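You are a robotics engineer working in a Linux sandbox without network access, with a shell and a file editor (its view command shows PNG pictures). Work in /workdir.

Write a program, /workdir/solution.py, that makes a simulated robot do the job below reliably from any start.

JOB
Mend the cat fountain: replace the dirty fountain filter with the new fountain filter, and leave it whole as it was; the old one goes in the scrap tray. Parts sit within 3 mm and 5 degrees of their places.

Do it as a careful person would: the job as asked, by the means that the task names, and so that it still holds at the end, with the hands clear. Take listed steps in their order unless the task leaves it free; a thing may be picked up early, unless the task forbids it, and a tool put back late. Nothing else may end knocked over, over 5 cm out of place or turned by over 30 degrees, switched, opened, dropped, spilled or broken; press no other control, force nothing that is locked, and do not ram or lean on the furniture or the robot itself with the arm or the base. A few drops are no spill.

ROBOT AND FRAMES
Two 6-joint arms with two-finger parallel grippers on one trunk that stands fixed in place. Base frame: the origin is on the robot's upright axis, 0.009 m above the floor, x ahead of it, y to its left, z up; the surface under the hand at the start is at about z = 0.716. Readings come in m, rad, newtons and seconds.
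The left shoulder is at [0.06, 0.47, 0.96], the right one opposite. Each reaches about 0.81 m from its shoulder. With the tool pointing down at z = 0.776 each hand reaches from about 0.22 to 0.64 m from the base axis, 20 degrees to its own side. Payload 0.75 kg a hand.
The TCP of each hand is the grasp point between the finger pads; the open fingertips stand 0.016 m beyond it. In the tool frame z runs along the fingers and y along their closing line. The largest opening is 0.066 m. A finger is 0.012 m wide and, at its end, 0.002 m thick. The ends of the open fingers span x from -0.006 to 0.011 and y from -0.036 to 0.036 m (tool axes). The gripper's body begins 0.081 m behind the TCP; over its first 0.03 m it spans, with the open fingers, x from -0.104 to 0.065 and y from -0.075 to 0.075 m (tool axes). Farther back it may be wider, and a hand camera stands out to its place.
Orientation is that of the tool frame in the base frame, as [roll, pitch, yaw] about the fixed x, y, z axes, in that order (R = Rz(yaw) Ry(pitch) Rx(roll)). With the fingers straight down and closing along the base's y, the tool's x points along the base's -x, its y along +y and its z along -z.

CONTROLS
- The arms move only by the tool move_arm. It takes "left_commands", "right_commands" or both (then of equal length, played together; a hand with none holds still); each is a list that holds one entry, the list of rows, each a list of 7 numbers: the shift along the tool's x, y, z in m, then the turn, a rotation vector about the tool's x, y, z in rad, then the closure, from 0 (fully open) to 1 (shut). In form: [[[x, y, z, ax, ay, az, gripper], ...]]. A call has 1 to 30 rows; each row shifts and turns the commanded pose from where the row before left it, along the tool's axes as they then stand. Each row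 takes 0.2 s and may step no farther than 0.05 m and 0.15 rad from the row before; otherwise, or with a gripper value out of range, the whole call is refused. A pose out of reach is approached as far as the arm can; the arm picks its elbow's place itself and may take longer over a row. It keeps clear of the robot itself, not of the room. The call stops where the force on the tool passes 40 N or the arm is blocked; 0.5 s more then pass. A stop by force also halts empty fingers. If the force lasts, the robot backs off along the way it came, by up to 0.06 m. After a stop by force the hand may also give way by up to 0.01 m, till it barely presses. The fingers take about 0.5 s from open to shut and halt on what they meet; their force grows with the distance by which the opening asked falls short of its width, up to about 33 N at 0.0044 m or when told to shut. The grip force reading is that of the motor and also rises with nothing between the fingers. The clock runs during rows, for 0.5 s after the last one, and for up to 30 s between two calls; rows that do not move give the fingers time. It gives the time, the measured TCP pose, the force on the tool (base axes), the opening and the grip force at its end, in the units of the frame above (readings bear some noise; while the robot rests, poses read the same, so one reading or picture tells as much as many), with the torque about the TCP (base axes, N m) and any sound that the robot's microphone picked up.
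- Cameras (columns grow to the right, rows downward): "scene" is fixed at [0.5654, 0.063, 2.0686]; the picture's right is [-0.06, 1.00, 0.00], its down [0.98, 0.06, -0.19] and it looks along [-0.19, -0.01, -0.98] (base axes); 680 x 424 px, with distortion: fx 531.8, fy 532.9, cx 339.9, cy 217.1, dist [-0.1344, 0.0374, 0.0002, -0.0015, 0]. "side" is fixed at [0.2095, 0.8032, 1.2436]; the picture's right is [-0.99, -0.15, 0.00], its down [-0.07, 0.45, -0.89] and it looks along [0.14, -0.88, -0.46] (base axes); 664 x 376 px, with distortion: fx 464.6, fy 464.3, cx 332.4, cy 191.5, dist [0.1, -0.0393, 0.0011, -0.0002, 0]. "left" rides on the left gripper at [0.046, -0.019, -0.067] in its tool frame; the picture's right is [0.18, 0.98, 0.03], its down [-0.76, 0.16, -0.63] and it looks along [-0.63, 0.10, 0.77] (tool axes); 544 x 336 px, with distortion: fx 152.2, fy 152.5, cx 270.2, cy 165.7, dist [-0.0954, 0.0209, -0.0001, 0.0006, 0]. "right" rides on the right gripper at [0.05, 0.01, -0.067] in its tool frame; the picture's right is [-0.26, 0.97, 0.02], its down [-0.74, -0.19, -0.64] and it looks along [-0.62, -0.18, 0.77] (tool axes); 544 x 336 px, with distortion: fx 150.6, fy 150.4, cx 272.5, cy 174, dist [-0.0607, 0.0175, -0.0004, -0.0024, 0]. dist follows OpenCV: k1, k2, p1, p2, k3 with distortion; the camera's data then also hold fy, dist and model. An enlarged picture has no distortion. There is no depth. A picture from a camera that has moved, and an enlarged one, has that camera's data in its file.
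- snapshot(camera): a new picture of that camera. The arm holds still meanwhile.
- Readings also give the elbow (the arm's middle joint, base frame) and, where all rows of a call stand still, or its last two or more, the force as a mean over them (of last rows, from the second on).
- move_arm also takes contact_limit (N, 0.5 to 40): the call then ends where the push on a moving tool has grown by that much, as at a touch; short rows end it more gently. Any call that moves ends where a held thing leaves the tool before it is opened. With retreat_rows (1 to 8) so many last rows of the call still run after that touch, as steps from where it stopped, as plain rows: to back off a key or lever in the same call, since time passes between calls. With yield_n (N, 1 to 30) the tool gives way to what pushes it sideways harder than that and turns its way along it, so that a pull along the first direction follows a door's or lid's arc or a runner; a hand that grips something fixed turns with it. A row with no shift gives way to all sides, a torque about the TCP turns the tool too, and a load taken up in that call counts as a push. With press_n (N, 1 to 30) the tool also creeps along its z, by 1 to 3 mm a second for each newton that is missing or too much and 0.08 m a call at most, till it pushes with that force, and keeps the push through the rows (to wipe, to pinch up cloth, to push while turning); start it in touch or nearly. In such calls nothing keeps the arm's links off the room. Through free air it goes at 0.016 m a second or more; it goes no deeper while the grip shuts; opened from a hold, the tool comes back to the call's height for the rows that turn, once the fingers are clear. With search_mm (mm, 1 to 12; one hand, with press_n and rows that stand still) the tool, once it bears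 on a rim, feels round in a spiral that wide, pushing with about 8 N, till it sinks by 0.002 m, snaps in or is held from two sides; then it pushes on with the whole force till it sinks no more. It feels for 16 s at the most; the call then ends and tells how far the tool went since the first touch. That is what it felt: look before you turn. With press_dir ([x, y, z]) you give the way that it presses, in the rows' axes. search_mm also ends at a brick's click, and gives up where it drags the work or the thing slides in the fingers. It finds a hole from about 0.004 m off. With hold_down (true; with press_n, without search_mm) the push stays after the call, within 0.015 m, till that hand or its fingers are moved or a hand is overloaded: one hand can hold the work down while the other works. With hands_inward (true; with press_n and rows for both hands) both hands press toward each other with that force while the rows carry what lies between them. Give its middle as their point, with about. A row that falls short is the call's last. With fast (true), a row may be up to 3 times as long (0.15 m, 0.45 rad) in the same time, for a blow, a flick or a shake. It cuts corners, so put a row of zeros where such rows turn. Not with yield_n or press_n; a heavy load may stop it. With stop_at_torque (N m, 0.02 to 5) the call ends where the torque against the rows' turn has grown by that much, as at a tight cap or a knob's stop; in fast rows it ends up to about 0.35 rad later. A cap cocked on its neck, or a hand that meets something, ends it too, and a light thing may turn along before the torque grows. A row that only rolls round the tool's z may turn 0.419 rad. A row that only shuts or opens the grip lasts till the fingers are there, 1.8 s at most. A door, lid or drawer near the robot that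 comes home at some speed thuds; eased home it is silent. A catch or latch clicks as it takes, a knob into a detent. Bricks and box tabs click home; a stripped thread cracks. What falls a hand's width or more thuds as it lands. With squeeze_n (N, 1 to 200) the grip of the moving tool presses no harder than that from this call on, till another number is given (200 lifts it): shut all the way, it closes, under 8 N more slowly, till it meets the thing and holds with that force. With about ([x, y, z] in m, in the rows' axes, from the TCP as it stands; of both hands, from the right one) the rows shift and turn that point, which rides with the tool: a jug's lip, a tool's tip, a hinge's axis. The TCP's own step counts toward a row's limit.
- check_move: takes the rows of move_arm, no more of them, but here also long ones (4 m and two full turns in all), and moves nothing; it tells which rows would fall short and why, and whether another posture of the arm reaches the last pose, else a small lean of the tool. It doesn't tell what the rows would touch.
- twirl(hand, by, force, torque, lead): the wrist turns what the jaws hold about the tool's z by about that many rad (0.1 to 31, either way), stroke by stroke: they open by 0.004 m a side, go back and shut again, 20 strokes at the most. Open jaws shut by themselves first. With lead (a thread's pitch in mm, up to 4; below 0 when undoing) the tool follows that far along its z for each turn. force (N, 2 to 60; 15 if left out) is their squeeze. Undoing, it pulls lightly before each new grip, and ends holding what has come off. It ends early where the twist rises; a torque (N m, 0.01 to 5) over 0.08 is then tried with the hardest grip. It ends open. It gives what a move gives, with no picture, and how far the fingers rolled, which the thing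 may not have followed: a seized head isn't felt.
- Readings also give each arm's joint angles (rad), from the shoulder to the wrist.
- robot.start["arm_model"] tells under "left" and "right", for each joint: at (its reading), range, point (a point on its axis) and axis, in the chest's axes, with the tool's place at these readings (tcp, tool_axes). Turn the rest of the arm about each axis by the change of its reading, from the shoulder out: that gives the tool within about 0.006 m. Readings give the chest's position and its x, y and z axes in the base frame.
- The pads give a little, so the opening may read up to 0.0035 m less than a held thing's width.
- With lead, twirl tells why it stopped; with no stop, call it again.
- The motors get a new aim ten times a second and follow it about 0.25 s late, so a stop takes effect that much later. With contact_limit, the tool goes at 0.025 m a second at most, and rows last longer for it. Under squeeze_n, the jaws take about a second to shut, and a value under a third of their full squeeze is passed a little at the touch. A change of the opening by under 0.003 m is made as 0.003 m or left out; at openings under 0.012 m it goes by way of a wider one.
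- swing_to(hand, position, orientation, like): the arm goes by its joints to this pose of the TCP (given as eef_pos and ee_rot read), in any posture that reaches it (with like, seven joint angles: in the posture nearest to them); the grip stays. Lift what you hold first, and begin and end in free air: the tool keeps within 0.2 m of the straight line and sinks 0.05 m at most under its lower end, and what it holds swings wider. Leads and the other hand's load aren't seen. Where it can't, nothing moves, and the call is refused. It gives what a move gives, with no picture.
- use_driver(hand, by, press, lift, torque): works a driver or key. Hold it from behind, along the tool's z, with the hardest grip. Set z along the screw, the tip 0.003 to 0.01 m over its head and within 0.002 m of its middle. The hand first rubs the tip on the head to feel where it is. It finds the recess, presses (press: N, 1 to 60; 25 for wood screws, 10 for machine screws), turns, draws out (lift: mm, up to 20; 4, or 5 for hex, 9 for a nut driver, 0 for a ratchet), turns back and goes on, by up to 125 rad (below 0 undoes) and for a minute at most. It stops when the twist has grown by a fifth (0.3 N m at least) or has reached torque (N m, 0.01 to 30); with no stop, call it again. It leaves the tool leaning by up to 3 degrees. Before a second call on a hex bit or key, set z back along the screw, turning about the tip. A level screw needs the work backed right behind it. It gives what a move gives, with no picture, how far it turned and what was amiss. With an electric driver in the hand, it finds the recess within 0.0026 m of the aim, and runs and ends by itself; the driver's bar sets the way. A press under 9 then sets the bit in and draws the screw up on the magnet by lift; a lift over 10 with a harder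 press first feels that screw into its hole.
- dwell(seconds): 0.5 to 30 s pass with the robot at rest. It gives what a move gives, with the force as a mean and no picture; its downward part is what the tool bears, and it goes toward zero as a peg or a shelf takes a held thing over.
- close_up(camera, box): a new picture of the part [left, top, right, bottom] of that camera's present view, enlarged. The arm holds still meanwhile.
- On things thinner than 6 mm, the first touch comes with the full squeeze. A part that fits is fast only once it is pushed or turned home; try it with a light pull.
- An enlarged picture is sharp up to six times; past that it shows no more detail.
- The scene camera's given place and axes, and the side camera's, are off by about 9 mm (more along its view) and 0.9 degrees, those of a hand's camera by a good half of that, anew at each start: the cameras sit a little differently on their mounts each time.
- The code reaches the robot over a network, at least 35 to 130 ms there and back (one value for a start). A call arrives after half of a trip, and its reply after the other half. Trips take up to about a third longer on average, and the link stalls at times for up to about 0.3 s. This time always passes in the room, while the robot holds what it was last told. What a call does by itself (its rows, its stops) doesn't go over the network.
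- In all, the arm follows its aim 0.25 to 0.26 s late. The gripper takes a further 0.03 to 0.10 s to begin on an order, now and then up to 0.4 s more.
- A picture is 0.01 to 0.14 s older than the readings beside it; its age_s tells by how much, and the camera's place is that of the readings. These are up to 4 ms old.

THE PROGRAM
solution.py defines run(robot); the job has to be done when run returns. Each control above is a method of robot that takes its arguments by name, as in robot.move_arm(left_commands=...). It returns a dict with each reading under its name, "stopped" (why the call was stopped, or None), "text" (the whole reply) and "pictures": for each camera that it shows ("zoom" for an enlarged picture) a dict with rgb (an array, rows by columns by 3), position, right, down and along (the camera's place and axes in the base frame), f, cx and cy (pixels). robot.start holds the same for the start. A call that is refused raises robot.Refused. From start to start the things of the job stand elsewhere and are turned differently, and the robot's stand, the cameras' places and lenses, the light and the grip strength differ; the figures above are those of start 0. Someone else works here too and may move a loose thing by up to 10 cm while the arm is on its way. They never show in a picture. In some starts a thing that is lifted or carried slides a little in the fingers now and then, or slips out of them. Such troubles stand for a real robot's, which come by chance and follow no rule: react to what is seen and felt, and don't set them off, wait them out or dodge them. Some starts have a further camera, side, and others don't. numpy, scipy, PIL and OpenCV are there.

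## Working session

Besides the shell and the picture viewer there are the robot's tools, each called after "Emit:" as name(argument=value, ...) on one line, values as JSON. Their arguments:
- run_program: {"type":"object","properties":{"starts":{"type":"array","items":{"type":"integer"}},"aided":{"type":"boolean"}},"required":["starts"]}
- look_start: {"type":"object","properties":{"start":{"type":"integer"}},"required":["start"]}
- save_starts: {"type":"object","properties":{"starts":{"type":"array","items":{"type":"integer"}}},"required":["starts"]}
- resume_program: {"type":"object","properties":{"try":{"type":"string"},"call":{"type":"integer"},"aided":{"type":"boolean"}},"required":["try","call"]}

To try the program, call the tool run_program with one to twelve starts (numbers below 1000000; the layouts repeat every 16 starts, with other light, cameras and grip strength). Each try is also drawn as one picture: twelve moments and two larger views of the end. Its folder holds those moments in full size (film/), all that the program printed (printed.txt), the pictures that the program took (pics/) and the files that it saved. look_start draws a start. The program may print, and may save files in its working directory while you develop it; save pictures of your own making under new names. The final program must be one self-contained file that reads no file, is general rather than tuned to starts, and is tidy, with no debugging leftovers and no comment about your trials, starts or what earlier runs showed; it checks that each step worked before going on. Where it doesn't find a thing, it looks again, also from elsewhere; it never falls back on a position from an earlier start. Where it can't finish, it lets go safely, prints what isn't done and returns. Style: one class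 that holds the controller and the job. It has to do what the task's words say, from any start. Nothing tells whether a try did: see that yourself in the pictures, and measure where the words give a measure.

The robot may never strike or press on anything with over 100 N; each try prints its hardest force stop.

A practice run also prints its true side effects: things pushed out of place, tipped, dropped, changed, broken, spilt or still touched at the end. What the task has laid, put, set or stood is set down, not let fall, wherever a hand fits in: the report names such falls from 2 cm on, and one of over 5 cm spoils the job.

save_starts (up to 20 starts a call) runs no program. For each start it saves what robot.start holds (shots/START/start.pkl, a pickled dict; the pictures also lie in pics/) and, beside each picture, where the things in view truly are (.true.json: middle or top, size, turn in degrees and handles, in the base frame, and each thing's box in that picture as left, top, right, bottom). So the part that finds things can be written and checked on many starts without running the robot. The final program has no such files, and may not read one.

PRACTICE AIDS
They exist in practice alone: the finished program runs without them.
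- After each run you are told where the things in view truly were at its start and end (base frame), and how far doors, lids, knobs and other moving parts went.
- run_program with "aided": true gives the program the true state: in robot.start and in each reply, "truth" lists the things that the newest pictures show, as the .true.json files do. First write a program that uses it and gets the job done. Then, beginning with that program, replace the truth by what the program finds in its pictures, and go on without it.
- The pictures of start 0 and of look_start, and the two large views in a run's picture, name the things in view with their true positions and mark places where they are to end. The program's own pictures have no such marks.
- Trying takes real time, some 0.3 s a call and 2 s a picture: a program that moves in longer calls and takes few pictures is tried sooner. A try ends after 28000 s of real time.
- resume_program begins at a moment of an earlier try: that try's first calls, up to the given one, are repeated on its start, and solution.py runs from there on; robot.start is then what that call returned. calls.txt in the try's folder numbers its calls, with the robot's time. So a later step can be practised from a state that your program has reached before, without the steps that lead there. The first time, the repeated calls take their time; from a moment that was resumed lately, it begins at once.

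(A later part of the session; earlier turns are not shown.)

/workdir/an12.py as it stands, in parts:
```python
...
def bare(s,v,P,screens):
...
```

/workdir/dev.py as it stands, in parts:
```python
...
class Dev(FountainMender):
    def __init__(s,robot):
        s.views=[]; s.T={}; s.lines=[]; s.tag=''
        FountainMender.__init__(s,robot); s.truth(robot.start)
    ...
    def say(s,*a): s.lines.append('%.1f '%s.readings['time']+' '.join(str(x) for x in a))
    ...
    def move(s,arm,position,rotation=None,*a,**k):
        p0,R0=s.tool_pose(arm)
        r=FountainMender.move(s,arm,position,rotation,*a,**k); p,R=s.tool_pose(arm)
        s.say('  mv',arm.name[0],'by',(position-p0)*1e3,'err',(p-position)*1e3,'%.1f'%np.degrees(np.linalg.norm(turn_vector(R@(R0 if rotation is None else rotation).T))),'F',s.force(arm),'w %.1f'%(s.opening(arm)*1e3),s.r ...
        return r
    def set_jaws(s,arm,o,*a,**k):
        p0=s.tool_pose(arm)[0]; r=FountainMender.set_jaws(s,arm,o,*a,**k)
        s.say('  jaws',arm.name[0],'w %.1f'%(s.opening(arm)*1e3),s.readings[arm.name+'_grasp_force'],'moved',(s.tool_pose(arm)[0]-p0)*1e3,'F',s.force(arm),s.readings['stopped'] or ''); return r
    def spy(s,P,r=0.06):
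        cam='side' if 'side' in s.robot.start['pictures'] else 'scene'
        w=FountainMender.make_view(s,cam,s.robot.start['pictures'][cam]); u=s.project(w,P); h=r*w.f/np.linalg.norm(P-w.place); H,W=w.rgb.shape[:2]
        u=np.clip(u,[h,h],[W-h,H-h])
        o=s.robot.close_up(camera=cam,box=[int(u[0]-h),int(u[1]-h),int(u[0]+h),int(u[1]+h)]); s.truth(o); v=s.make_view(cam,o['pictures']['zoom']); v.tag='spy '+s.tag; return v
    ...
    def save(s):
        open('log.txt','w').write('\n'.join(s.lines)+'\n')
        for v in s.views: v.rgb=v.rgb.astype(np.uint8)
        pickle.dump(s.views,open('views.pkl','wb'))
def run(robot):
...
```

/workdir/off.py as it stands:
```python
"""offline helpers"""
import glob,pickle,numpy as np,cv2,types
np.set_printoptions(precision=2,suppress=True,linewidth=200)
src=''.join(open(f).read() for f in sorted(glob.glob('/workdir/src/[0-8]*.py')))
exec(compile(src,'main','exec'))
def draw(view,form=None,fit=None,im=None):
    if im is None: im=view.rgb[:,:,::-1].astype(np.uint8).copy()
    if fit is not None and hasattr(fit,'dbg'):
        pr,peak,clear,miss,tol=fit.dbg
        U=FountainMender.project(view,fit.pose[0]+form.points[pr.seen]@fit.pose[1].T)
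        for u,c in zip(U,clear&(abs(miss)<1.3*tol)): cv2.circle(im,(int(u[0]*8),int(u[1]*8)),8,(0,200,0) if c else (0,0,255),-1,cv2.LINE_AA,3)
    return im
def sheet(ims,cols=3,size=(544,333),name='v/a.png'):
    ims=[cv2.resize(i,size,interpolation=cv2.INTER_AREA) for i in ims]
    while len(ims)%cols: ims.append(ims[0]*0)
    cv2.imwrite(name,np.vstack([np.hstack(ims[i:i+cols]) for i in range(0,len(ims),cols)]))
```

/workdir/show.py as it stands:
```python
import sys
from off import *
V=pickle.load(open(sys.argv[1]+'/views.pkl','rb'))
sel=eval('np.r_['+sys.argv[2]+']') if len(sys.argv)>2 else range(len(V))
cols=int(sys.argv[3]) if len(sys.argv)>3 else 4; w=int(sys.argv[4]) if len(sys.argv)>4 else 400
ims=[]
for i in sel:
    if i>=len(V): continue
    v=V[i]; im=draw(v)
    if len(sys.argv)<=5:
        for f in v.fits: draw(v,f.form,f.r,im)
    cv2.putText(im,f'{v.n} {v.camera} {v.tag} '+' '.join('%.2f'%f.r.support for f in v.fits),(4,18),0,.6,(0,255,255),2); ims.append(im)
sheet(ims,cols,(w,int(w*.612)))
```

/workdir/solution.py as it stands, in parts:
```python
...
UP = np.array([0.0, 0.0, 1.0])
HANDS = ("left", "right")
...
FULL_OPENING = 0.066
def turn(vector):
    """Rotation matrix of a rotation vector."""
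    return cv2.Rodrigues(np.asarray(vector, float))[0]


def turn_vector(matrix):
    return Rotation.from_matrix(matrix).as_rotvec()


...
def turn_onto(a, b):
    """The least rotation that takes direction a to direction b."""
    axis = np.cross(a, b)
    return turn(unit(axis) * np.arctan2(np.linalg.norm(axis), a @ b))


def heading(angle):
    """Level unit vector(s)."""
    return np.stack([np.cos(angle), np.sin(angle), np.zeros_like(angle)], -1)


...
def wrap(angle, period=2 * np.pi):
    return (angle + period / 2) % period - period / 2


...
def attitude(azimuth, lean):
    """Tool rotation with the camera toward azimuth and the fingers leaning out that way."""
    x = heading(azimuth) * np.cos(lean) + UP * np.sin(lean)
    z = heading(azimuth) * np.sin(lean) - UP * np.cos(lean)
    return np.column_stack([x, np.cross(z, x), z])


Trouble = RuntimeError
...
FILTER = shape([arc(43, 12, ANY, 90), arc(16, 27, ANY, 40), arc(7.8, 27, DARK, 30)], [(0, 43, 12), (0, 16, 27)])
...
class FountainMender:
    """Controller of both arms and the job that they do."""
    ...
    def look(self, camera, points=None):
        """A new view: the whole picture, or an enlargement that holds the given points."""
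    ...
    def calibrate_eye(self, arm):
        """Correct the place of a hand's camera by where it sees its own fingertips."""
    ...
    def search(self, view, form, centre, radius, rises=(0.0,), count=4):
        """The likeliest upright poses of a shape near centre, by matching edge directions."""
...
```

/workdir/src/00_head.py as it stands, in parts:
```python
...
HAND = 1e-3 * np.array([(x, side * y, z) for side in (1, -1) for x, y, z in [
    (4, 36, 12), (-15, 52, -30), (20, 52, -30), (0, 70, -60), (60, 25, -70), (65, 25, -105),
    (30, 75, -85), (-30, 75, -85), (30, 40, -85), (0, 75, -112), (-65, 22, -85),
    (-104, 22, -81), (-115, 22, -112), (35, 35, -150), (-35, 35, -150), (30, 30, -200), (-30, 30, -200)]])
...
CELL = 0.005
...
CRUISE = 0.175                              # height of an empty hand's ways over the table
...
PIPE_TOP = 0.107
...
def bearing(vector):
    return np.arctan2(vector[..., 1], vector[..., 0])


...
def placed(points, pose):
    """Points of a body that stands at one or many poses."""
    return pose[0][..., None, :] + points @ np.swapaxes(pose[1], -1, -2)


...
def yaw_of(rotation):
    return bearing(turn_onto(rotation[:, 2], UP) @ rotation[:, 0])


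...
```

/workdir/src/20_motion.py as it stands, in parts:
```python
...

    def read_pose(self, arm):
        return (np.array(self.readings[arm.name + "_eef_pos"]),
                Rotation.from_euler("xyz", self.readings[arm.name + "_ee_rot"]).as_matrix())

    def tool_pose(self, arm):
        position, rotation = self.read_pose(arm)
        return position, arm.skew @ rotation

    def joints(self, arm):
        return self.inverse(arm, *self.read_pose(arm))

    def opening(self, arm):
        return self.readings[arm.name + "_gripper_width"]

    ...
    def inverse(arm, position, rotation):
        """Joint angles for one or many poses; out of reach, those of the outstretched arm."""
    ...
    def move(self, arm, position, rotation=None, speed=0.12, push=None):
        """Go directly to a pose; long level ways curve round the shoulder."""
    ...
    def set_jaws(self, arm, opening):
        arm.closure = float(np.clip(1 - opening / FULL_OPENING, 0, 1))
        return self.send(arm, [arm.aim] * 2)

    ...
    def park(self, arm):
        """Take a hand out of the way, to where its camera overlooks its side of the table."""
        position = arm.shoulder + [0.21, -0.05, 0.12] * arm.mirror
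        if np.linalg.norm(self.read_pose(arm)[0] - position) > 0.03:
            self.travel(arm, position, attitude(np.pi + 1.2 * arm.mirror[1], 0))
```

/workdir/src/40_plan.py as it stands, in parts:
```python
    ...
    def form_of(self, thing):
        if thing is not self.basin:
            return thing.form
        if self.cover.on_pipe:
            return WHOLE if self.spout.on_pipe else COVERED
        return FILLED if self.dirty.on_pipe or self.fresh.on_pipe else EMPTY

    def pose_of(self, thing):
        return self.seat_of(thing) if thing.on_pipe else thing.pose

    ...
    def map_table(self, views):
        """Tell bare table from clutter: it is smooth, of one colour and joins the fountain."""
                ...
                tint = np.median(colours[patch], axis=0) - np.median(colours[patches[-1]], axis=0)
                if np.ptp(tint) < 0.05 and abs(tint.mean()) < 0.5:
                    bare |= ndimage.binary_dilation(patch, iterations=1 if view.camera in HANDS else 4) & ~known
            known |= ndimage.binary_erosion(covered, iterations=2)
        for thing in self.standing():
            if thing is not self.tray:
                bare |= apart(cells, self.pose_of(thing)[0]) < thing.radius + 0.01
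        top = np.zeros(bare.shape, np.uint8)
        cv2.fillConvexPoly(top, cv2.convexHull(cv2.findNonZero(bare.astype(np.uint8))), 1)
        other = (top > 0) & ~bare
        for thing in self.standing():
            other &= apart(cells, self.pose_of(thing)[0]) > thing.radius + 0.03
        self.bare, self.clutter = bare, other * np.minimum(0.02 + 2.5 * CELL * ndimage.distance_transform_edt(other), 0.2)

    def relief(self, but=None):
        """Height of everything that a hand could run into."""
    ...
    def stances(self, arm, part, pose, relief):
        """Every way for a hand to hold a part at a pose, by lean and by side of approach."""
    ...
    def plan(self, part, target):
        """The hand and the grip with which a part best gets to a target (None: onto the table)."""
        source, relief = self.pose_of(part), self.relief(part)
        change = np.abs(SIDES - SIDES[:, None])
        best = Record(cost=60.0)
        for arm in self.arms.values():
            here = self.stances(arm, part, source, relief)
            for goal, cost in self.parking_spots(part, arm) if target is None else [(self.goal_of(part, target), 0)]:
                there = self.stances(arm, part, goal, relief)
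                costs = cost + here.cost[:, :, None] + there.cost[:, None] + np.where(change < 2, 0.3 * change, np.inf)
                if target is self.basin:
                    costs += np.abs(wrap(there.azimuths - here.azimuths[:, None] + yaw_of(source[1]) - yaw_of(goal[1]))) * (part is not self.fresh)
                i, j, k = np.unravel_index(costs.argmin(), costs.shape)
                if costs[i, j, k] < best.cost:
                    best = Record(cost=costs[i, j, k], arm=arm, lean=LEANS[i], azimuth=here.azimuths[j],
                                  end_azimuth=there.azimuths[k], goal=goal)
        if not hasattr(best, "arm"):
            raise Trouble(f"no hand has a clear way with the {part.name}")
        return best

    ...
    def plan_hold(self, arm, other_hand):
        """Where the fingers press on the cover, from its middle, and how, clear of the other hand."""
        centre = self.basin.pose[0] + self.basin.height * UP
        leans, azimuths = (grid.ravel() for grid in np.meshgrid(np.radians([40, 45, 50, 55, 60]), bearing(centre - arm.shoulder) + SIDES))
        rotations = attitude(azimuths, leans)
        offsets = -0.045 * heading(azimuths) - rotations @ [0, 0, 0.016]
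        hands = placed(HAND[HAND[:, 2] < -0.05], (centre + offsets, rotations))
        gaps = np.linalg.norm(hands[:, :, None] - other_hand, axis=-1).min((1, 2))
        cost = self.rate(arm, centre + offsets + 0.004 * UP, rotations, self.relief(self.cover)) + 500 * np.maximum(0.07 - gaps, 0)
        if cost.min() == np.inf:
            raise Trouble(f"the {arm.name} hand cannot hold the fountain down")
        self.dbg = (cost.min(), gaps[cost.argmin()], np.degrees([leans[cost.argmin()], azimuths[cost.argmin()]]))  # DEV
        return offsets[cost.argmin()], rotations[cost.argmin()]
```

View /workdir/v/a.png

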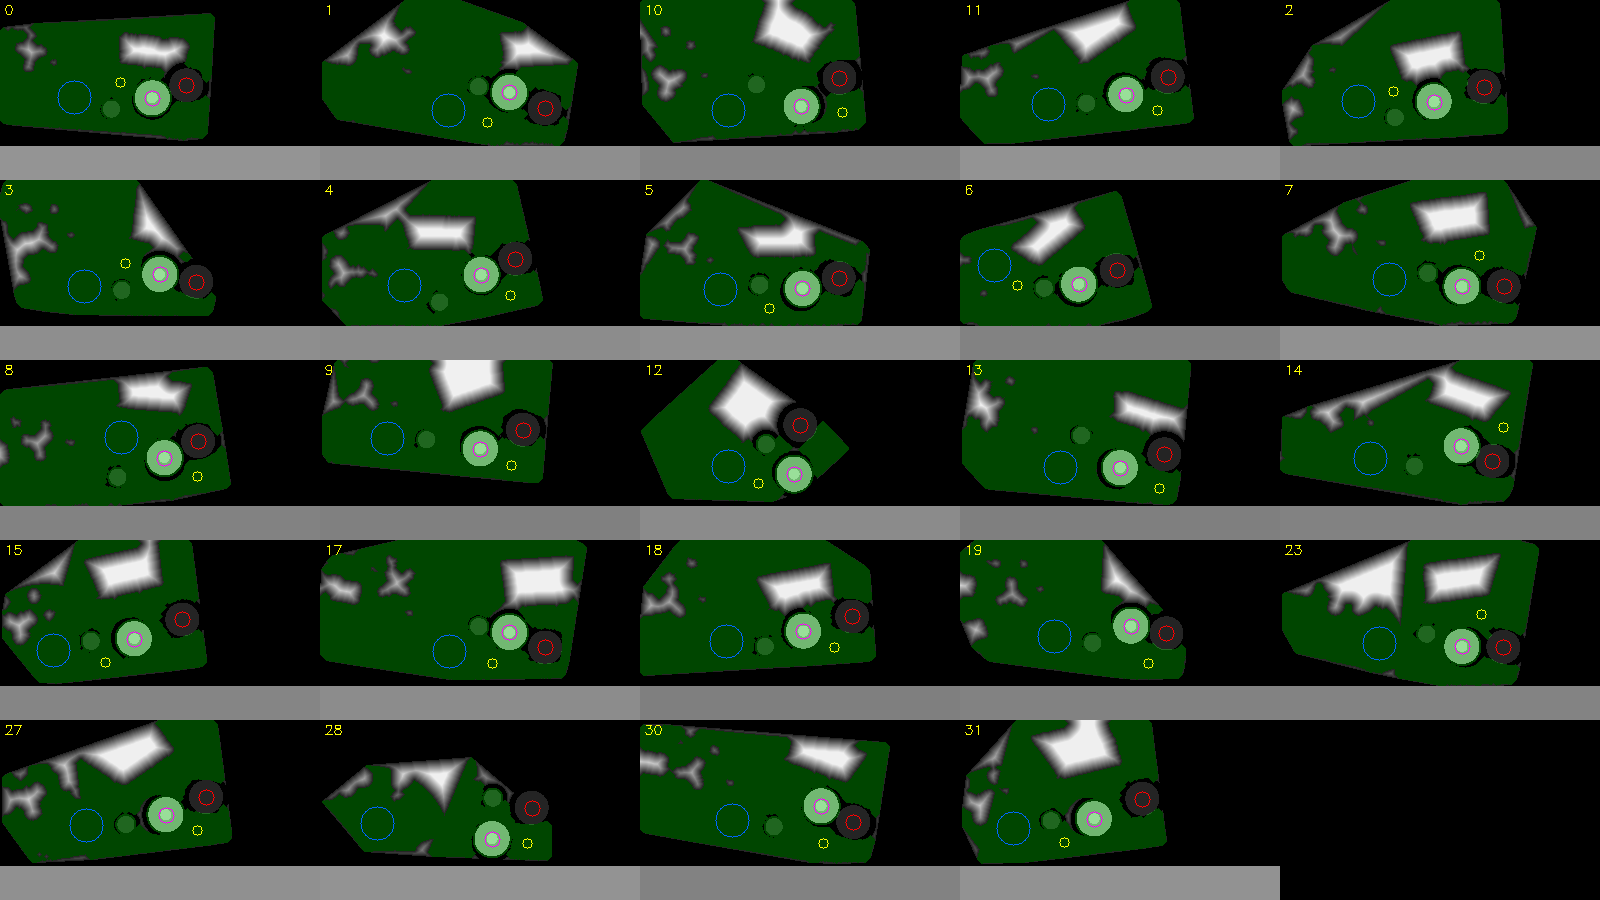

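```bash
cd /workdir && python - <<'E'
p='/workdir/src/40_plan.py'; s=open(p).read()
s=s.replace('''        cv2.fillConvexPoly(top, cv2.convexHull(cv2.findNonZero(bare.astype(np.uint8))), 1)
        other = (top > 0) & ~bare
''','''        outline = cv2.convexHull(cv2.findNonZero(bare.astype(np.uint8)))
        cv2.fillConvexPoly(top, cv2.convexHull(np.vstack([outline, outline + np.int32([0, 0.2 / CELL])])), 1)
        other = (top > 0) & known & ~bare
''')
s=s.replace('''            here = self.stances(arm, part, source, relief)
''','''            here = self.stances(arm, part, source, relief)
            if part is self.spout and part.on_pipe:
                facing = bearing(self.other(arm).shoulder - source[0])
                here.cost += 10 * np.maximum(np.abs(wrap(here.azimuths - facing)) - 0.6, 0) ** 2
''')
s=s.replace('np.radians([40, 45, 50, 55, 60])','np.radians([35, 40, 45, 50, 55, 60])').replace('''self.relief(self.cover)) + 500 * np.maximum(0.07 - gaps, 0)''','''self.relief(self.cover))
        cost += 300 * np.maximum(0.06 - gaps, 0) + 3 * leans''')
open(p,'w').write(s)
p='/workdir/src/20_motion.py'; s=open(p).read()
s=s.replace('''    def read_pose(self, arm):''','''    def other(self, arm):
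        return self.arms["left" if arm.name == "right" else "right"]

    def read_pose(self, arm):''')
open(p,'w').write(s)
E
cat > src/50_job.py <<'E'

    # ------------------------------------------------------------------ finding the things

    def spot(self, view, thing, centre, radius):
        """Where a thing stands in a view, checked on an enlargement; None if nowhere."""
        form = self.form_of(thing)
        for pose in self.search(view, form, centre, radius, count=2):
            near = self.look(view.camera, pose[0] + form.points * [1.6, 1.6, 1])
            for pose in self.search(near, form, pose[0], 0.02, count=1):
                fit = self.fit(near, form, pose, [0.002] * 3 + [0.02, 0.02, 0.1], 0.006)
                if fit.support > 0.5:
                    return fit.pose[0], turn(yaw_of(fit.pose[1]) * UP)
        return None

    def survey(self):
        for arm in self.arms.values():
            self.park(arm)
        views = [self.look(camera) for camera in ("scene", *HANDS)]
        for thing in (self.basin, self.fresh, self.tray):
            thing.pose = self.spot(views[0], thing, np.array([0.42, 0, self.table]), 0.55)
        self.map_table(views)

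    def observe(self, arm, thing, radius=0.0):
        """Measure a thing, and what the hand holds, with the hand's camera."""
        thing = self.basin if thing.on_pipe else thing
        form = self.form_of(thing)
        points = placed(form.points, thing.pose)
        points = np.vstack([points + (radius + 0.008) * heading(angle) for angle in np.arange(4) * np.pi / 2])
        if arm.load:
            points = np.vstack([points, placed(arm.load.form.points * [1.1, 1.1, 1], self.load_pose(arm))])
        view = self.look(arm.name, points)
        if arm.load:
            self.track_load(arm, view)
        guesses = self.search(view, form, thing.pose[0], radius, (-0.008, 0, 0.008), 2) if radius else [thing.pose]
        fits = [self.fit(view, form, guess, [0.003, 0.003, 0.005, 0.05, 0.05, 0.1], 0.008) for guess in guesses]
        fit = max(fits, key=lambda fit: fit.support, default=None)
        if fit is None or fit.support < 0.5:
            return False
        level = turn_onto(fit.pose[1][:, 2], UP)
        position = self.tool_pose(arm)[0]
        arm.skew = level @ arm.skew
        thing.pose = position + level @ (fit.pose[0] - position), level @ fit.pose[1]
        return True

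    def load_pose(self, arm):
        position, rotation = self.tool_pose(arm)
        return position + rotation @ arm.hold[0], rotation @ arm.hold[1]

    def note_hold(self, arm, pose):
        position, rotation = self.tool_pose(arm)
        arm.hold = rotation.T @ (pose[0] - position), rotation.T @ pose[1]

    def track_load(self, arm, view):
        fit = self.fit(view, arm.load.form, self.load_pose(arm), [0.002] * 3 + [0.05, 0.05, 0.05], 0.006)
        if fit.support > 0.5:
            self.note_hold(arm, fit.pose)
        view.screens.append((arm.load.form, self.load_pose(arm)))

    # ------------------------------------------------------------------ handling parts

    def grip_pose(self, part, plan):
        origin, rotation = self.pose_of(part)
        tool = turn_onto(UP, rotation[:, 2]) @ attitude(plan.azimuth, plan.lean)
        return origin + part.grip * rotation[:, 2] - tool @ part.pad, tool

    def hover(self, arm, position, rotation):
        self.travel(arm, np.r_[position[:2], self.table + CRUISE], rotation)

    def hold_down(self, arm, other_pose):
        offset, rotation = self.plan_hold(arm, placed(HAND, other_pose))
        self.set_jaws(arm, 0.05)
        self.hover(arm, self.basin.pose[0] + 1.8 * offset, rotation)
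        self.observe(arm, self.basin, 0.025)
        for height in (0.03, 0.008):
            self.move(arm, self.basin.pose[0] + offset + (self.basin.height + height) * UP, rotation, 0.06)
            self.observe(arm, self.basin)
        self.move(arm, self.basin.pose[0] + offset + (self.basin.height - 0.002) * UP, rotation, 0.03, push=np.zeros(3))
        self.move(arm, self.tool_pose(arm)[0], rotation, 0.03, push=-15 * UP)

    def take(self, part, plan):
        arm, helper = plan.arm, self.other(plan.arm)
        tight = part is self.spout and part.on_pipe
        self.park(helper)
        self.hover(arm, *self.grip_pose(part, plan))
        if not self.observe(arm, part, 0.05):
            raise Trouble(f"the {part.name} is not where it was")
        if tight:
            seen = self.basin.pose
            self.hold_down(helper, self.grip_pose(part, plan))
            self.basin.pose = seen
        for height in (0.025, 0.0):
            position, rotation = self.grip_pose(part, plan)
            self.move(arm, position + height * UP, rotation, 0.07 if height else 0.04)
            self.observe(arm, part)
        self.set_jaws(arm, 0)
        self.note_hold(arm, self.pose_of(part))
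        arm.hold[0][1] = 0
        arm.load, part.on_pipe = part, False
        if tight:
            position, rotation = self.tool_pose(arm)
            for force in (6, 10, 14, 18, 22, 26, 30):
                self.move(arm, position, rotation, push=force * UP)
                if self.tool_pose(arm)[0][2] > position[2] + 0.005:
                    break
            self.move(arm, position + 0.03 * UP, rotation, 0.05)
            position, rotation = self.tool_pose(helper)
            self.move(helper, position, rotation, push=-3 * UP)
            self.move(helper, position + 0.03 * UP - 0.05 * rotation[:, 2], rotation, 0.06)
            self.park(helper)

    def tool_for(self, arm, origin, azimuth):
        """The tool pose at which the load stands upright at origin."""
        rotation = self.tool_pose(arm)[1]
        rotation = turn_onto(rotation @ arm.hold[1][:, 2], UP) @ rotation
        rotation = turn((azimuth - bearing(np.cross(UP, rotation[:, 1]))) * UP) @ rotation
        return origin - rotation @ arm.hold[0], rotation

    def carry(self, arm, plan):
        height = self.basin.pose[0][2] + PIPE_TOP + 0.018
        origin = self.load_pose(arm)[0]
        self.move(arm, self.tool_pose(arm)[0] + (height - origin[2]) * UP, None, 0.05)
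        self.track_load(arm, self.look(arm.name, placed(arm.load.form.points * [1.2, 1.2, 1], self.load_pose(arm))))
        self.move(arm, *self.tool_for(arm, np.r_[plan.goal[0][:2], height], plan.end_azimuth))

    def set_down(self, arm, plan):
        part = arm.load
        self.move(arm, *self.tool_for(arm, plan.goal[0] + 0.02 * UP, plan.end_azimuth), 0.08)
        self.track_load(arm, self.look(arm.name, placed(arm.load.form.points * [1.2, 1.2, 1], self.load_pose(arm))))
        position, rotation = self.tool_for(arm, plan.goal[0], plan.end_azimuth)
        for height in np.arange(0.008, -0.02, -0.004):
            self.move(arm, position + height * UP, rotation, 0.03, push=np.zeros(3))
            if self.tool_pose(arm)[0][2] > position[2] + height + 0.004:
                break
        self.move(arm, self.tool_pose(arm)[0] - 0.001 * UP, None, push=np.zeros(3))
        origin, rotation = self.load_pose(arm)
        self.set_jaws(arm, FULL_OPENING)
        arm.load, part.pose = None, (origin, turn(yaw_of(rotation) * UP))
        self.move(arm, self.tool_pose(arm)[0] + 0.04 * UP, None, 0.05)
        self.observe(arm, part)
E
python - <<'E'
p='/workdir/dev.py'; s=open(p).read()
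s=s.replace("""'F',s.force(arm),'w %.1f'%(s.opening(arm)*1e3),s.readings['stopped'] or '')""","""'F',s.force(arm),'w %.1f'%(s.opening(arm)*1e3),k.get('push',''),s.readings['stopped'] or '',s.heard())""")
s=s.replace("""s.readings['stopped'] or ''); return r""","""s.readings['stopped'] or '',s.heard()); return r
    def heard(s): return ' '.join(l for l in s.readings['text'].split('\\n') if not l.startswith(('right','chest','left','time')))
    def send(s,arm,poses):
        r=FountainMender.send(s,arm,poses); s.raw.append((arm.name,s.inverse(arm,*arm.aim),s.joints(arm),{k:v for k,v in s.readings.items() if k not in('pictures','truth','arm_model')})); return r
    def travel(s,arm,p,R):
        FountainMender.travel(s,arm,p,R); s.say('  travel',arm.name[0],'err',(s.read_pose(arm)[0]-p)*1e3,'q',s.joints(arm),s.heard())
    def observe(s,arm,thing,*a,**k):
        t=s.basin if thing.on_pipe else thing; p=t.pose[0]; r=FountainMender.observe(s,arm,thing,*a,**k); v=s.views[-1]
        s.say('see',v.n,t.name,r,['%s %.2f/%.2f'%(f.name,f.r.support,f.r.share) for f in v.fits],'d',(t.pose[0]-p)*1e3,'skew',np.degrees(turn_vector(arm.skew))[:2]); return r
    def track_load(s,arm,view,*a):
        h=arm.hold; r=FountainMender.track_load(s,arm,view,*a); g=arm.hold[0]+arm.hold[1][:,2]*arm.load.grip
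        s.say('load',view.n,'%.2f/%.2f'%(view.fits[-1].r.support,view.fits[-1].r.share),'grip-pad',(g-arm.load.pad)*1e3,'turn',np.degrees(np.cross(h[1][:,2],arm.hold[1][:,2]))); return r
    def plan(s,part,target,*a):
        p=FountainMender.plan(s,part,target,*a); s.tag=part.name
        s.say('PLAN',part.name,p.arm.name,'cost %.1f'%p.cost,np.degrees([p.lean,wrap(p.azimuth),wrap(p.end_azimuth)]),p.goal[0]*1e3); return p""")
s=s.replace("s.views=[];","s.views=[]; s.raw=[];").replace("pickle.dump(s.views,open('views.pkl','wb'))","pickle.dump(s.views,open('views.pkl','wb')); pickle.dump((s.raw,s.arms),open('raw.pkl','wb'))")
open(p,'w').write(s)
E
cat > e8.py <<'E'
def main(s):
    for a in s.arms.values(): s.calibrate_eye(a)
    s.survey()
    for part in (s.spout,s.cover):
        p=s.plan(part,None); a=p.arm; s.take(part,p); s.table=s.basin.pose[0][2]; p.goal[0][2]=s.table
        s.spy(s.tool_pose(a)[0]); s.carry(a,p); s.set_down(a,p)
    s.tag='inside'; p=s.plan(s.dirty,s.tray); a=p.arm; s.park(s.other(a)); s.park(a); c=s.basin.pose[0]
    s.look('scene',c+EMPTY.points*1.1); s.spy(c+.06*UP,.1)
    g,R=s.grip_pose(s.dirty,p); s.hover(a,g,R)
    for h,d in((.17,0),(.17,.05),(.13,-.04),(.12,0),(.085,0)):
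        s.move(a,np.r_[g[:2]+[d,0],s.table+h],R); s.look(a.name,c+EMPTY.points*[1.1,1.1,1]); s.look(a.name,c+np.vstack([FILTER.points+.035*UP,.11*UP]))
E
cat src/*.py dev.py e8.py > solution.py
```

```text
(no output)
```

Emit:
run_program(starts=[5,1,3], aided=true)

```text
start 5: the program ran to its end; ended at 133 s after 95 calls; force stops 0; side effects: none; picture: runs/012_start5/film.png
truly, at the start (base frame, m): cat fountain basin middle [0.355, -0.015, 0.774], turned -110.0 degrees; new fountain filter middle [0.372, 0.199, 0.734], turned 22.0 degrees; fountain cover middle [0.355, -0.015, 0.802], turned -110.0 degrees; flower spout middle [0.355, -0.015, 0.832], turned -110.0 degrees; scrap top [0.408, -0.198, 0.724], turned -107.0 degrees; leaflet middle [0.596, 0.077, 0.816], turned -89.0 degrees; scrap tray middle [0.408, -0.198, 0.735], turned -107.0 degrees
truly, at the end (base frame, m): cat fountain basin middle [0.356, -0.015, 0.774], turned -110.0 degrees; new fountain filter middle [0.372, 0.199, 0.734], turned 22.0 degrees; fountain cover middle [0.335, 0.582, 0.733], turned -25.0 degrees; flower spout middle [0.331, 0.327, 0.736], turned -79.0 degrees; dirty fountain filter middle [0.356, -0.015, 0.774], turned -110.0 degrees; scrap top [0.408, -0.198, 0.724], turned -107.0 degrees; scrap tray middle [0.408, -0.198, 0.735], turned -107.0 degrees; leaflet middle [0.596, 0.077, 0.816], turned -89.0 degrees; nose cone middle [0.496, 0.442, 0.73], turned -120.0 degrees

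start 1: the program ran to its end; ended at 122 s after 93 calls; force stops 0; side effects: none; picture: runs/012_start1/film.png
truly, at the start (base frame, m): cat fountain basin middle [0.435, -0.15, 0.775], turned -90.0 degrees; new fountain filter middle [0.464, 0.003, 0.735], turned 97.0 degrees; fountain cover middle [0.435, -0.15, 0.804], turned -90.0 degrees; flower spout middle [0.435, -0.15, 0.833], turned -90.0 degrees; scrap top [0.356, -0.328, 0.725], turned -95.0 degrees; scrap tray middle [0.356, -0.328, 0.736], turned -95.0 degrees; leaflet middle [0.646, -0.291, 0.817], turned -87.0 degrees; nose cone middle [0.534, 0.346, 0.731], turned -94.0 degrees
truly, at the end (base frame, m): cat fountain basin middle [0.436, -0.149, 0.775], turned -89.0 degrees; new fountain filter middle [0.464, 0.003, 0.735], turned 97.0 degrees; fountain cover middle [0.299, 0.018, 0.734], turned -75.0 degrees; flower spout middle [0.508, -0.397, 0.737], turned -125.0 degrees; dirty fountain filter middle [0.437, -0.149, 0.775], turned -89.0 degrees; scrap top [0.356, -0.328, 0.725], turned -95.0 degrees; scrap tray middle [0.356, -0.328, 0.736], turned -95.0 degrees; leaflet middle [0.646, -0.291, 0.817], turned -87.0 degrees

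start 3: the program ran to its end; ended at 135 s after 96 calls; force stops 0; side effects: none; picture: runs/012_start3/film.png
truly, at the start (base frame, m): cat fountain basin middle [0.425, -0.001, 0.775], turned -115.0 degrees; new fountain filter middle [0.34, 0.19, 0.735], turned 67.0 degrees; fountain cover middle [0.425, -0.001, 0.803], turned -115.0 degrees; flower spout middle [0.425, -0.001, 0.833], turned -115.0 degrees; scrap top [0.389, -0.182, 0.725], turned -107.0 degrees; scrap tray middle [0.389, -0.182, 0.736], turned -107.0 degrees; leaflet middle [0.635, -0.027, 0.817], turned -103.0 degrees
truly, at the end (base frame, m): cat fountain basin middle [0.426, 0.0, 0.775], turned -115.0 degrees; new fountain filter middle [0.34, 0.19, 0.735], turned 67.0 degrees; fountain cover middle [0.426, 0.0, 0.803], turned -115.0 degrees; flower spout middle [0.403, 0.367, 0.737], turned -66.0 degrees; dirty fountain filter middle [0.426, -0.001, 0.775], turned -115.0 degrees; scrap top [0.389, -0.182, 0.725], turned -107.0 degrees; leaflet middle [0.635, -0.027, 0.817], turned -103.0 degrees; scrap tray middle [0.389, -0.182, 0.736], turned -107.0 degrees
```

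```bash
cd /workdir && cut -c1-150 runs/012_start3/log.txt | sed 's/  */ /g' | head -100; python show.py runs/012_start5 -12:0 4 480 nofit
```

```text
4.7 travel l err [-0.6 -0.5 1. ] q [-0.3 -0.5 2. 0. 1.7 -1.5] 
8.7 travel r err [-2.1 -0.9 3.2] q [-0.3 -0.5 2. 0. 1.7 -1.5] 
8.7 PLAN flower spout left cost 5.9 [ 24. -92. -76.3] [495. 150. 725.]
19.9 travel l err [ 2.2 -3. 13.4] q [0.8 0.8 0.8 0.3 1.2 2.3] 
19.9 see 8 fountain True ['WHOLE 0.92/0.90', 'WHOLE 0.91/0.90'] d [-19.4 20.4 -12.4] skew [-3.9 1. ]
21.5 jaws r w 49.9 0.1 moved [-0.1 -0.1 0. ] F [ 8.3 -1.5 4.6] 
29.2 travel r err [ 3.3 3.7 12. ] q [0.5 0.4 1.7 1.1 0.8 1.3] 
29.2 see 9 fountain True ['WHOLE 0.72/0.89', 'WHOLE 0.71/0.89'] d [-8.7 3.5 4.2] skew [-0.7 -0.9]
31.9 mv r by [-13.7 45.6 -77.3] err [2.6 1.8 8.6] 1.2 F [-9.9 -7.8 4.5] w 49.9 
31.9 see 10 fountain True ['WHOLE 0.62/0.78'] d [0.1 2.4 1.4] skew [-1.5 -1. ]
33.5 mv r by [ -2.6 0.6 -29.2] err [1.7 1.8 6.3] 0.7 F [-10.3 -7.8 5.1] w 49.9 
33.5 see 11 fountain True ['WHOLE 0.57/0.73'] d [-0.6 0.3 -1.2] skew [-2.5 -1.1]
35.1 mv r by [ -2.2 -1.5 -17.5] err [0.6 3.7 8.3] 1.2 F [-4.9 -2. 8.9] w 49.9 [0. 0. 0.] 
36.5 mv r by [0. 0. 0.] err [ 3. -0.6 -0.2] 1.1 F [ 0.9 -0.3 24.4] w 49.9 [ -0. -0. -15.] 
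38.4 mv l by [-22.3 24.5 -53.3] err [ 2.4 -0.7 8.6] 1.0 F [ 18.6 -19.5 -3.6] w 66.0 
38.4 see 12 fountain True ['WHOLE 0.86/0.88'] d [-0.6 0.8 1.1] skew [-3.5 1.3]
40.4 mv l by [ -3. 1.5 -32.5] err [ 1.6 -2.6 8.3] 0.9 F [1.5 0.3 4.5] w 66.0 
40.4 see 13 fountain True ['WHOLE 0.84/0.82'] d [-0.5 0.5 0.3] skew [-3.5 1.4]
42.3 jaws l w 53.4 32.6 moved [-2.1 -1.2 -0.4] F [-2.5 3. 5.4] 
44.5 mv l by [0. 0. 0.] err [ 5.7 -10.8 29.6] 3.5 F [-11.2 12. -2.4] w 0.0 [0. 0. 6.] stopped in row 4 (left hand): the held thing left the too
45.8 mv l by [-5.7 10.8 0.4] err [ 1.3 -3.4 10.6] 1.3 F [ 0.6 -1.5 -8.7] w 0.0 
47.2 mv r by [0. 0. 0.] err [ 5.5 5.2 15.9] 2.2 F [-0.8 -0.5 -8.8] w 49.9 [-0. -0. -3.] 
49.5 mv r by [ -5.1 -43.2 46.7] err [ 9. 7.5 53.1] 6.5 F [12.6 8.9 -6.1] w 49.9 
57.1 travel r err [-8.9 -6.9 0.8] q [-0.4 -0.5 2. 0.1 1.7 -1.6] 
58.5 mv l by [ 0. 0. -12.2] err [ 1.9 -1.5 7.8] 0.8 F [ 2.9 -0.6 5.6] w 0.0 
58.5 load 15 0.43/0.48 grip-pad [-7.1 -0.2 5.2] turn [0. 0. 0.]
61.0 mv l by [ 68.1 155.3 -7.8] err [-0.5 -3.3 4.5] 0.7 F [ 17.7 -10.7 -3.1] w 0.0 
63.3 mv l by [ 0.5 3.3 -109.5] err [ 2.7 -3.1 6.1] 1.0 F [-12.5 6.2 5.5] w 0.0 
63.3 load 16 0.00/0.38 grip-pad [-7.1 -0.2 5.2] turn [0. 0. 0.]
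65.3 mv l by [ -2.7 3.1 -18.1] err [-1.2 -0.7 1.3] 0.6 F [-0.3 1.1 5.2] w 0.0 [0. 0. 0.] 
66.3 mv l by [ 1.2 0.7 -5.3] err [ 1.3 -2.8 3.2] 0.9 F [-13.1 8.8 3.9] w 0.0 [0. 0. 0.] 
67.5 mv l by [-1.3 2.8 -7.2] err [-1. -1.1 2.3] 0.9 F [ 2.6 -0.6 5.5] w 0.0 [0. 0. 0.] 
68.7 mv l by [ 1. 1.1 -6.3] err [-0.2 -1.9 3.1] 0.8 F [-11.6 7.2 5. ] w 0.0 [0. 0. 0.] 
69.9 mv l by [ 0.2 1.9 -7.1] err [ 1.8 -3. 3.1] 0.9 F [-12.6 7.4 5. ] w 0.0 [0. 0. 0.] 
71.2 mv l by [-1.8 3. -7.1] err [-0.5 -1.6 2.1] 0.8 F [ 3.1 -1.2 5.6] w 0.0 [0. 0. 0.] 
72.4 mv l by [ 0.5 1.6 -6.1] err [ 2.1 -2.9 4.5] 1.0 F [-12.4 7.3 5.2] w 0.0 [0. 0. 0.] 
73.4 mv l by [ 0. 0. -1.] err [ 1.1 -1.5 1.8] 0.4 F [-10.6 6.5 4.5] w 0.0 [0. 0. 0.] 
74.8 jaws l w 65.8 0.1 moved [ 1.4 -1.1 0.9] F [-9.6 7.5 5.4] 
76.7 mv l by [ 0. 0. 40.] err [-0.1 -3.3 3.6] 0.7 F [-1.1 -0.4 -8.6] w 65.8 
76.7 see 17 flower spout False ['SPOUT 0.02/1.00'] d [0. 0. 0.] skew [-3.5 1.4]
76.7 PLAN cover left cost 5.7 [ 24. -102.3 -88.4] [390. 360. 712.5]
78.7 mv l by [ 0. 0. 105.1] err [-1.1 -0.6 3.1] 0.6 F [ 0.6 -0.2 -9.1] w 65.8 
80.8 travel l err [-0.7 0.5 2.8] q [0.8 0.7 1.1 0.4 1.1 2. ] 
80.8 see 18 fountain True ['COVERED 0.74/0.86', 'COVERED 0.76/0.86'] d [ 2.8 0.2 -1. ] skew [-3.7 0.3]
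82.8 mv l by [ 3.5 -0.3 -57.5] err [ 2.7 -1.4 5.4] 1.0 F [-13.8 15.7 2.9] w 65.8 
82.8 see 19 fountain True ['COVERED 0.76/0.82'] d [-3.3 1.6 0.6] skew [-3. 1.5]
84.6 mv l by [ -6. 3.1 -29.8] err [0.8 0.4 2.3] 0.1 F [ 3.1 -2.6 4.9] w 65.8 
84.6 see 20 fountain True ['COVERED 0.69/0.74'] d [-0.6 -0. 0.6] skew [-2.9 1.6]
86.5 jaws l w 46.2 33.5 moved [ 0. -0.9 -1.1] F [10.8 -9.1 7.2] 
88.8 mv l by [ 0. 0. 56.] err [ 0.5 -1.1 4.2] 0.4 F [-0.1 -0.3 -7.8] w 46.2 
88.8 load 22 0.19/0.74 grip-pad [-0.4 0. 0.5] turn [0. 0. 0.]
93.0 mv l by [-36.3 360.3 -4.2] err [-1.8 -3.7 -0.9] 0.9 F [12.8 -1.9 -4.9] w 46.2 
95.3 mv l by [ 1.8 3.7 -104.1] err [ 0.5 -3.6 0.8] 1.0 F [-10.1 1.4 6.4] w 46.2 
95.3 load 23 0.10/0.70 grip-pad [-0.4 0. 0.5] turn [0. 0. 0.]
96.9 mv l by [ -0.5 3.6 -12.8] err [ 1.6 -3.7 0.1] 1.2 F [-9.7 -0.8 6. ] w 46.2 [0. 0. 0.] 
97.9 mv l by [-1.6 3.7 -4.1] err [ 1.8 -3.9 0.2] 1.2 F [-6.3 1.8 6.3] w 46.2 [0. 0. 0.] 
99.1 mv l by [-1.8 3.9 -4.2] err [ 1.8 -4. 1. ] 1.3 F [-7.8 -0.2 7.3] w 46.2 [0. 0. 0.] 
100.4 mv l by [-1.8 4. -5. ] err [ 3.4 -4.7 1.4] 1.4 F [-4.7 1.1 6.8] w 46.2 [0. 0. 0.] 
101.6 mv l by [-3.4 4.7 -5.4] err [ 2.9 -6.1 4.3] 2.0 F [ 6.4 -1.3 11.6] w 46.2 [0. 0. 0.] 
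102.6 mv l by [ 0. 0. -1.] err [ 1.8 -2.6 1.1] 0.6 F [-9.9 3.5 10. ] w 46.2 [0. 0. 0.] 
103.8 jaws l w 65.8 0.1 moved [ 3.5 -0.1 0.8] F [-3.3 3.9 7.1] 
105.7 mv l by [ 0. 0. 40.] err [-2.5 -3.9 -1.4] 0.9 F [ 10. -1.2 -10.8] w 66.0 
105.7 see 24 cover False ['COVER 0.09/0.84'] d [0. 0. 0.] skew [-2.9 1.6]
105.7 PLAN dirty filter right cost 4.5 [24. 92.4 87.8] [ 405.9 -201.8 727.6]
107.7 mv l by [ 0. 0. 111.3] err [-0.6 -1.9 1.8] 0.8 F [ 0.6 -0.5 -10.1] w 66.0 
115.5 travel l err [-2.1 4.2 -4.4] q [-0.3 -0.5 2. 0. 1.6 -1.5] 
124.4 travel r err [11.9 4.1 55. ] q [0.8 0.6 1.1 0.4 1. 2.2] 
126.0 mv r by [-11.9 -4.1 -60. ] err [11. 5.9 54.3] 5.9 F [ 0.2 -1. 3.9] w 49.9 
128.0 mv r by [ 39. -5.9 -54.3] err [ 6.3 5.7 53.3] 5.4 F [-20.3 -16.3 -3. ] w 49.9 
130.5 mv r by [-96.3 -5.7 -93.3] err [10.6 11.9 52.2] 5.9 F [14.4 15.5 -3.2] w 49.9 
132.2 mv r by [ 29.4 -11.9 -62.2] err [ 7.2 11.5 50.7] 5.3 F [-14.6 -14.4 -0.4] w 49.9 
134.3 mv r by [ -7.2 -11.5 -85.7] err [ 9.9 14.2 51.7] 5.4 F [2.7 2.4 5.3] w 49.9 
```

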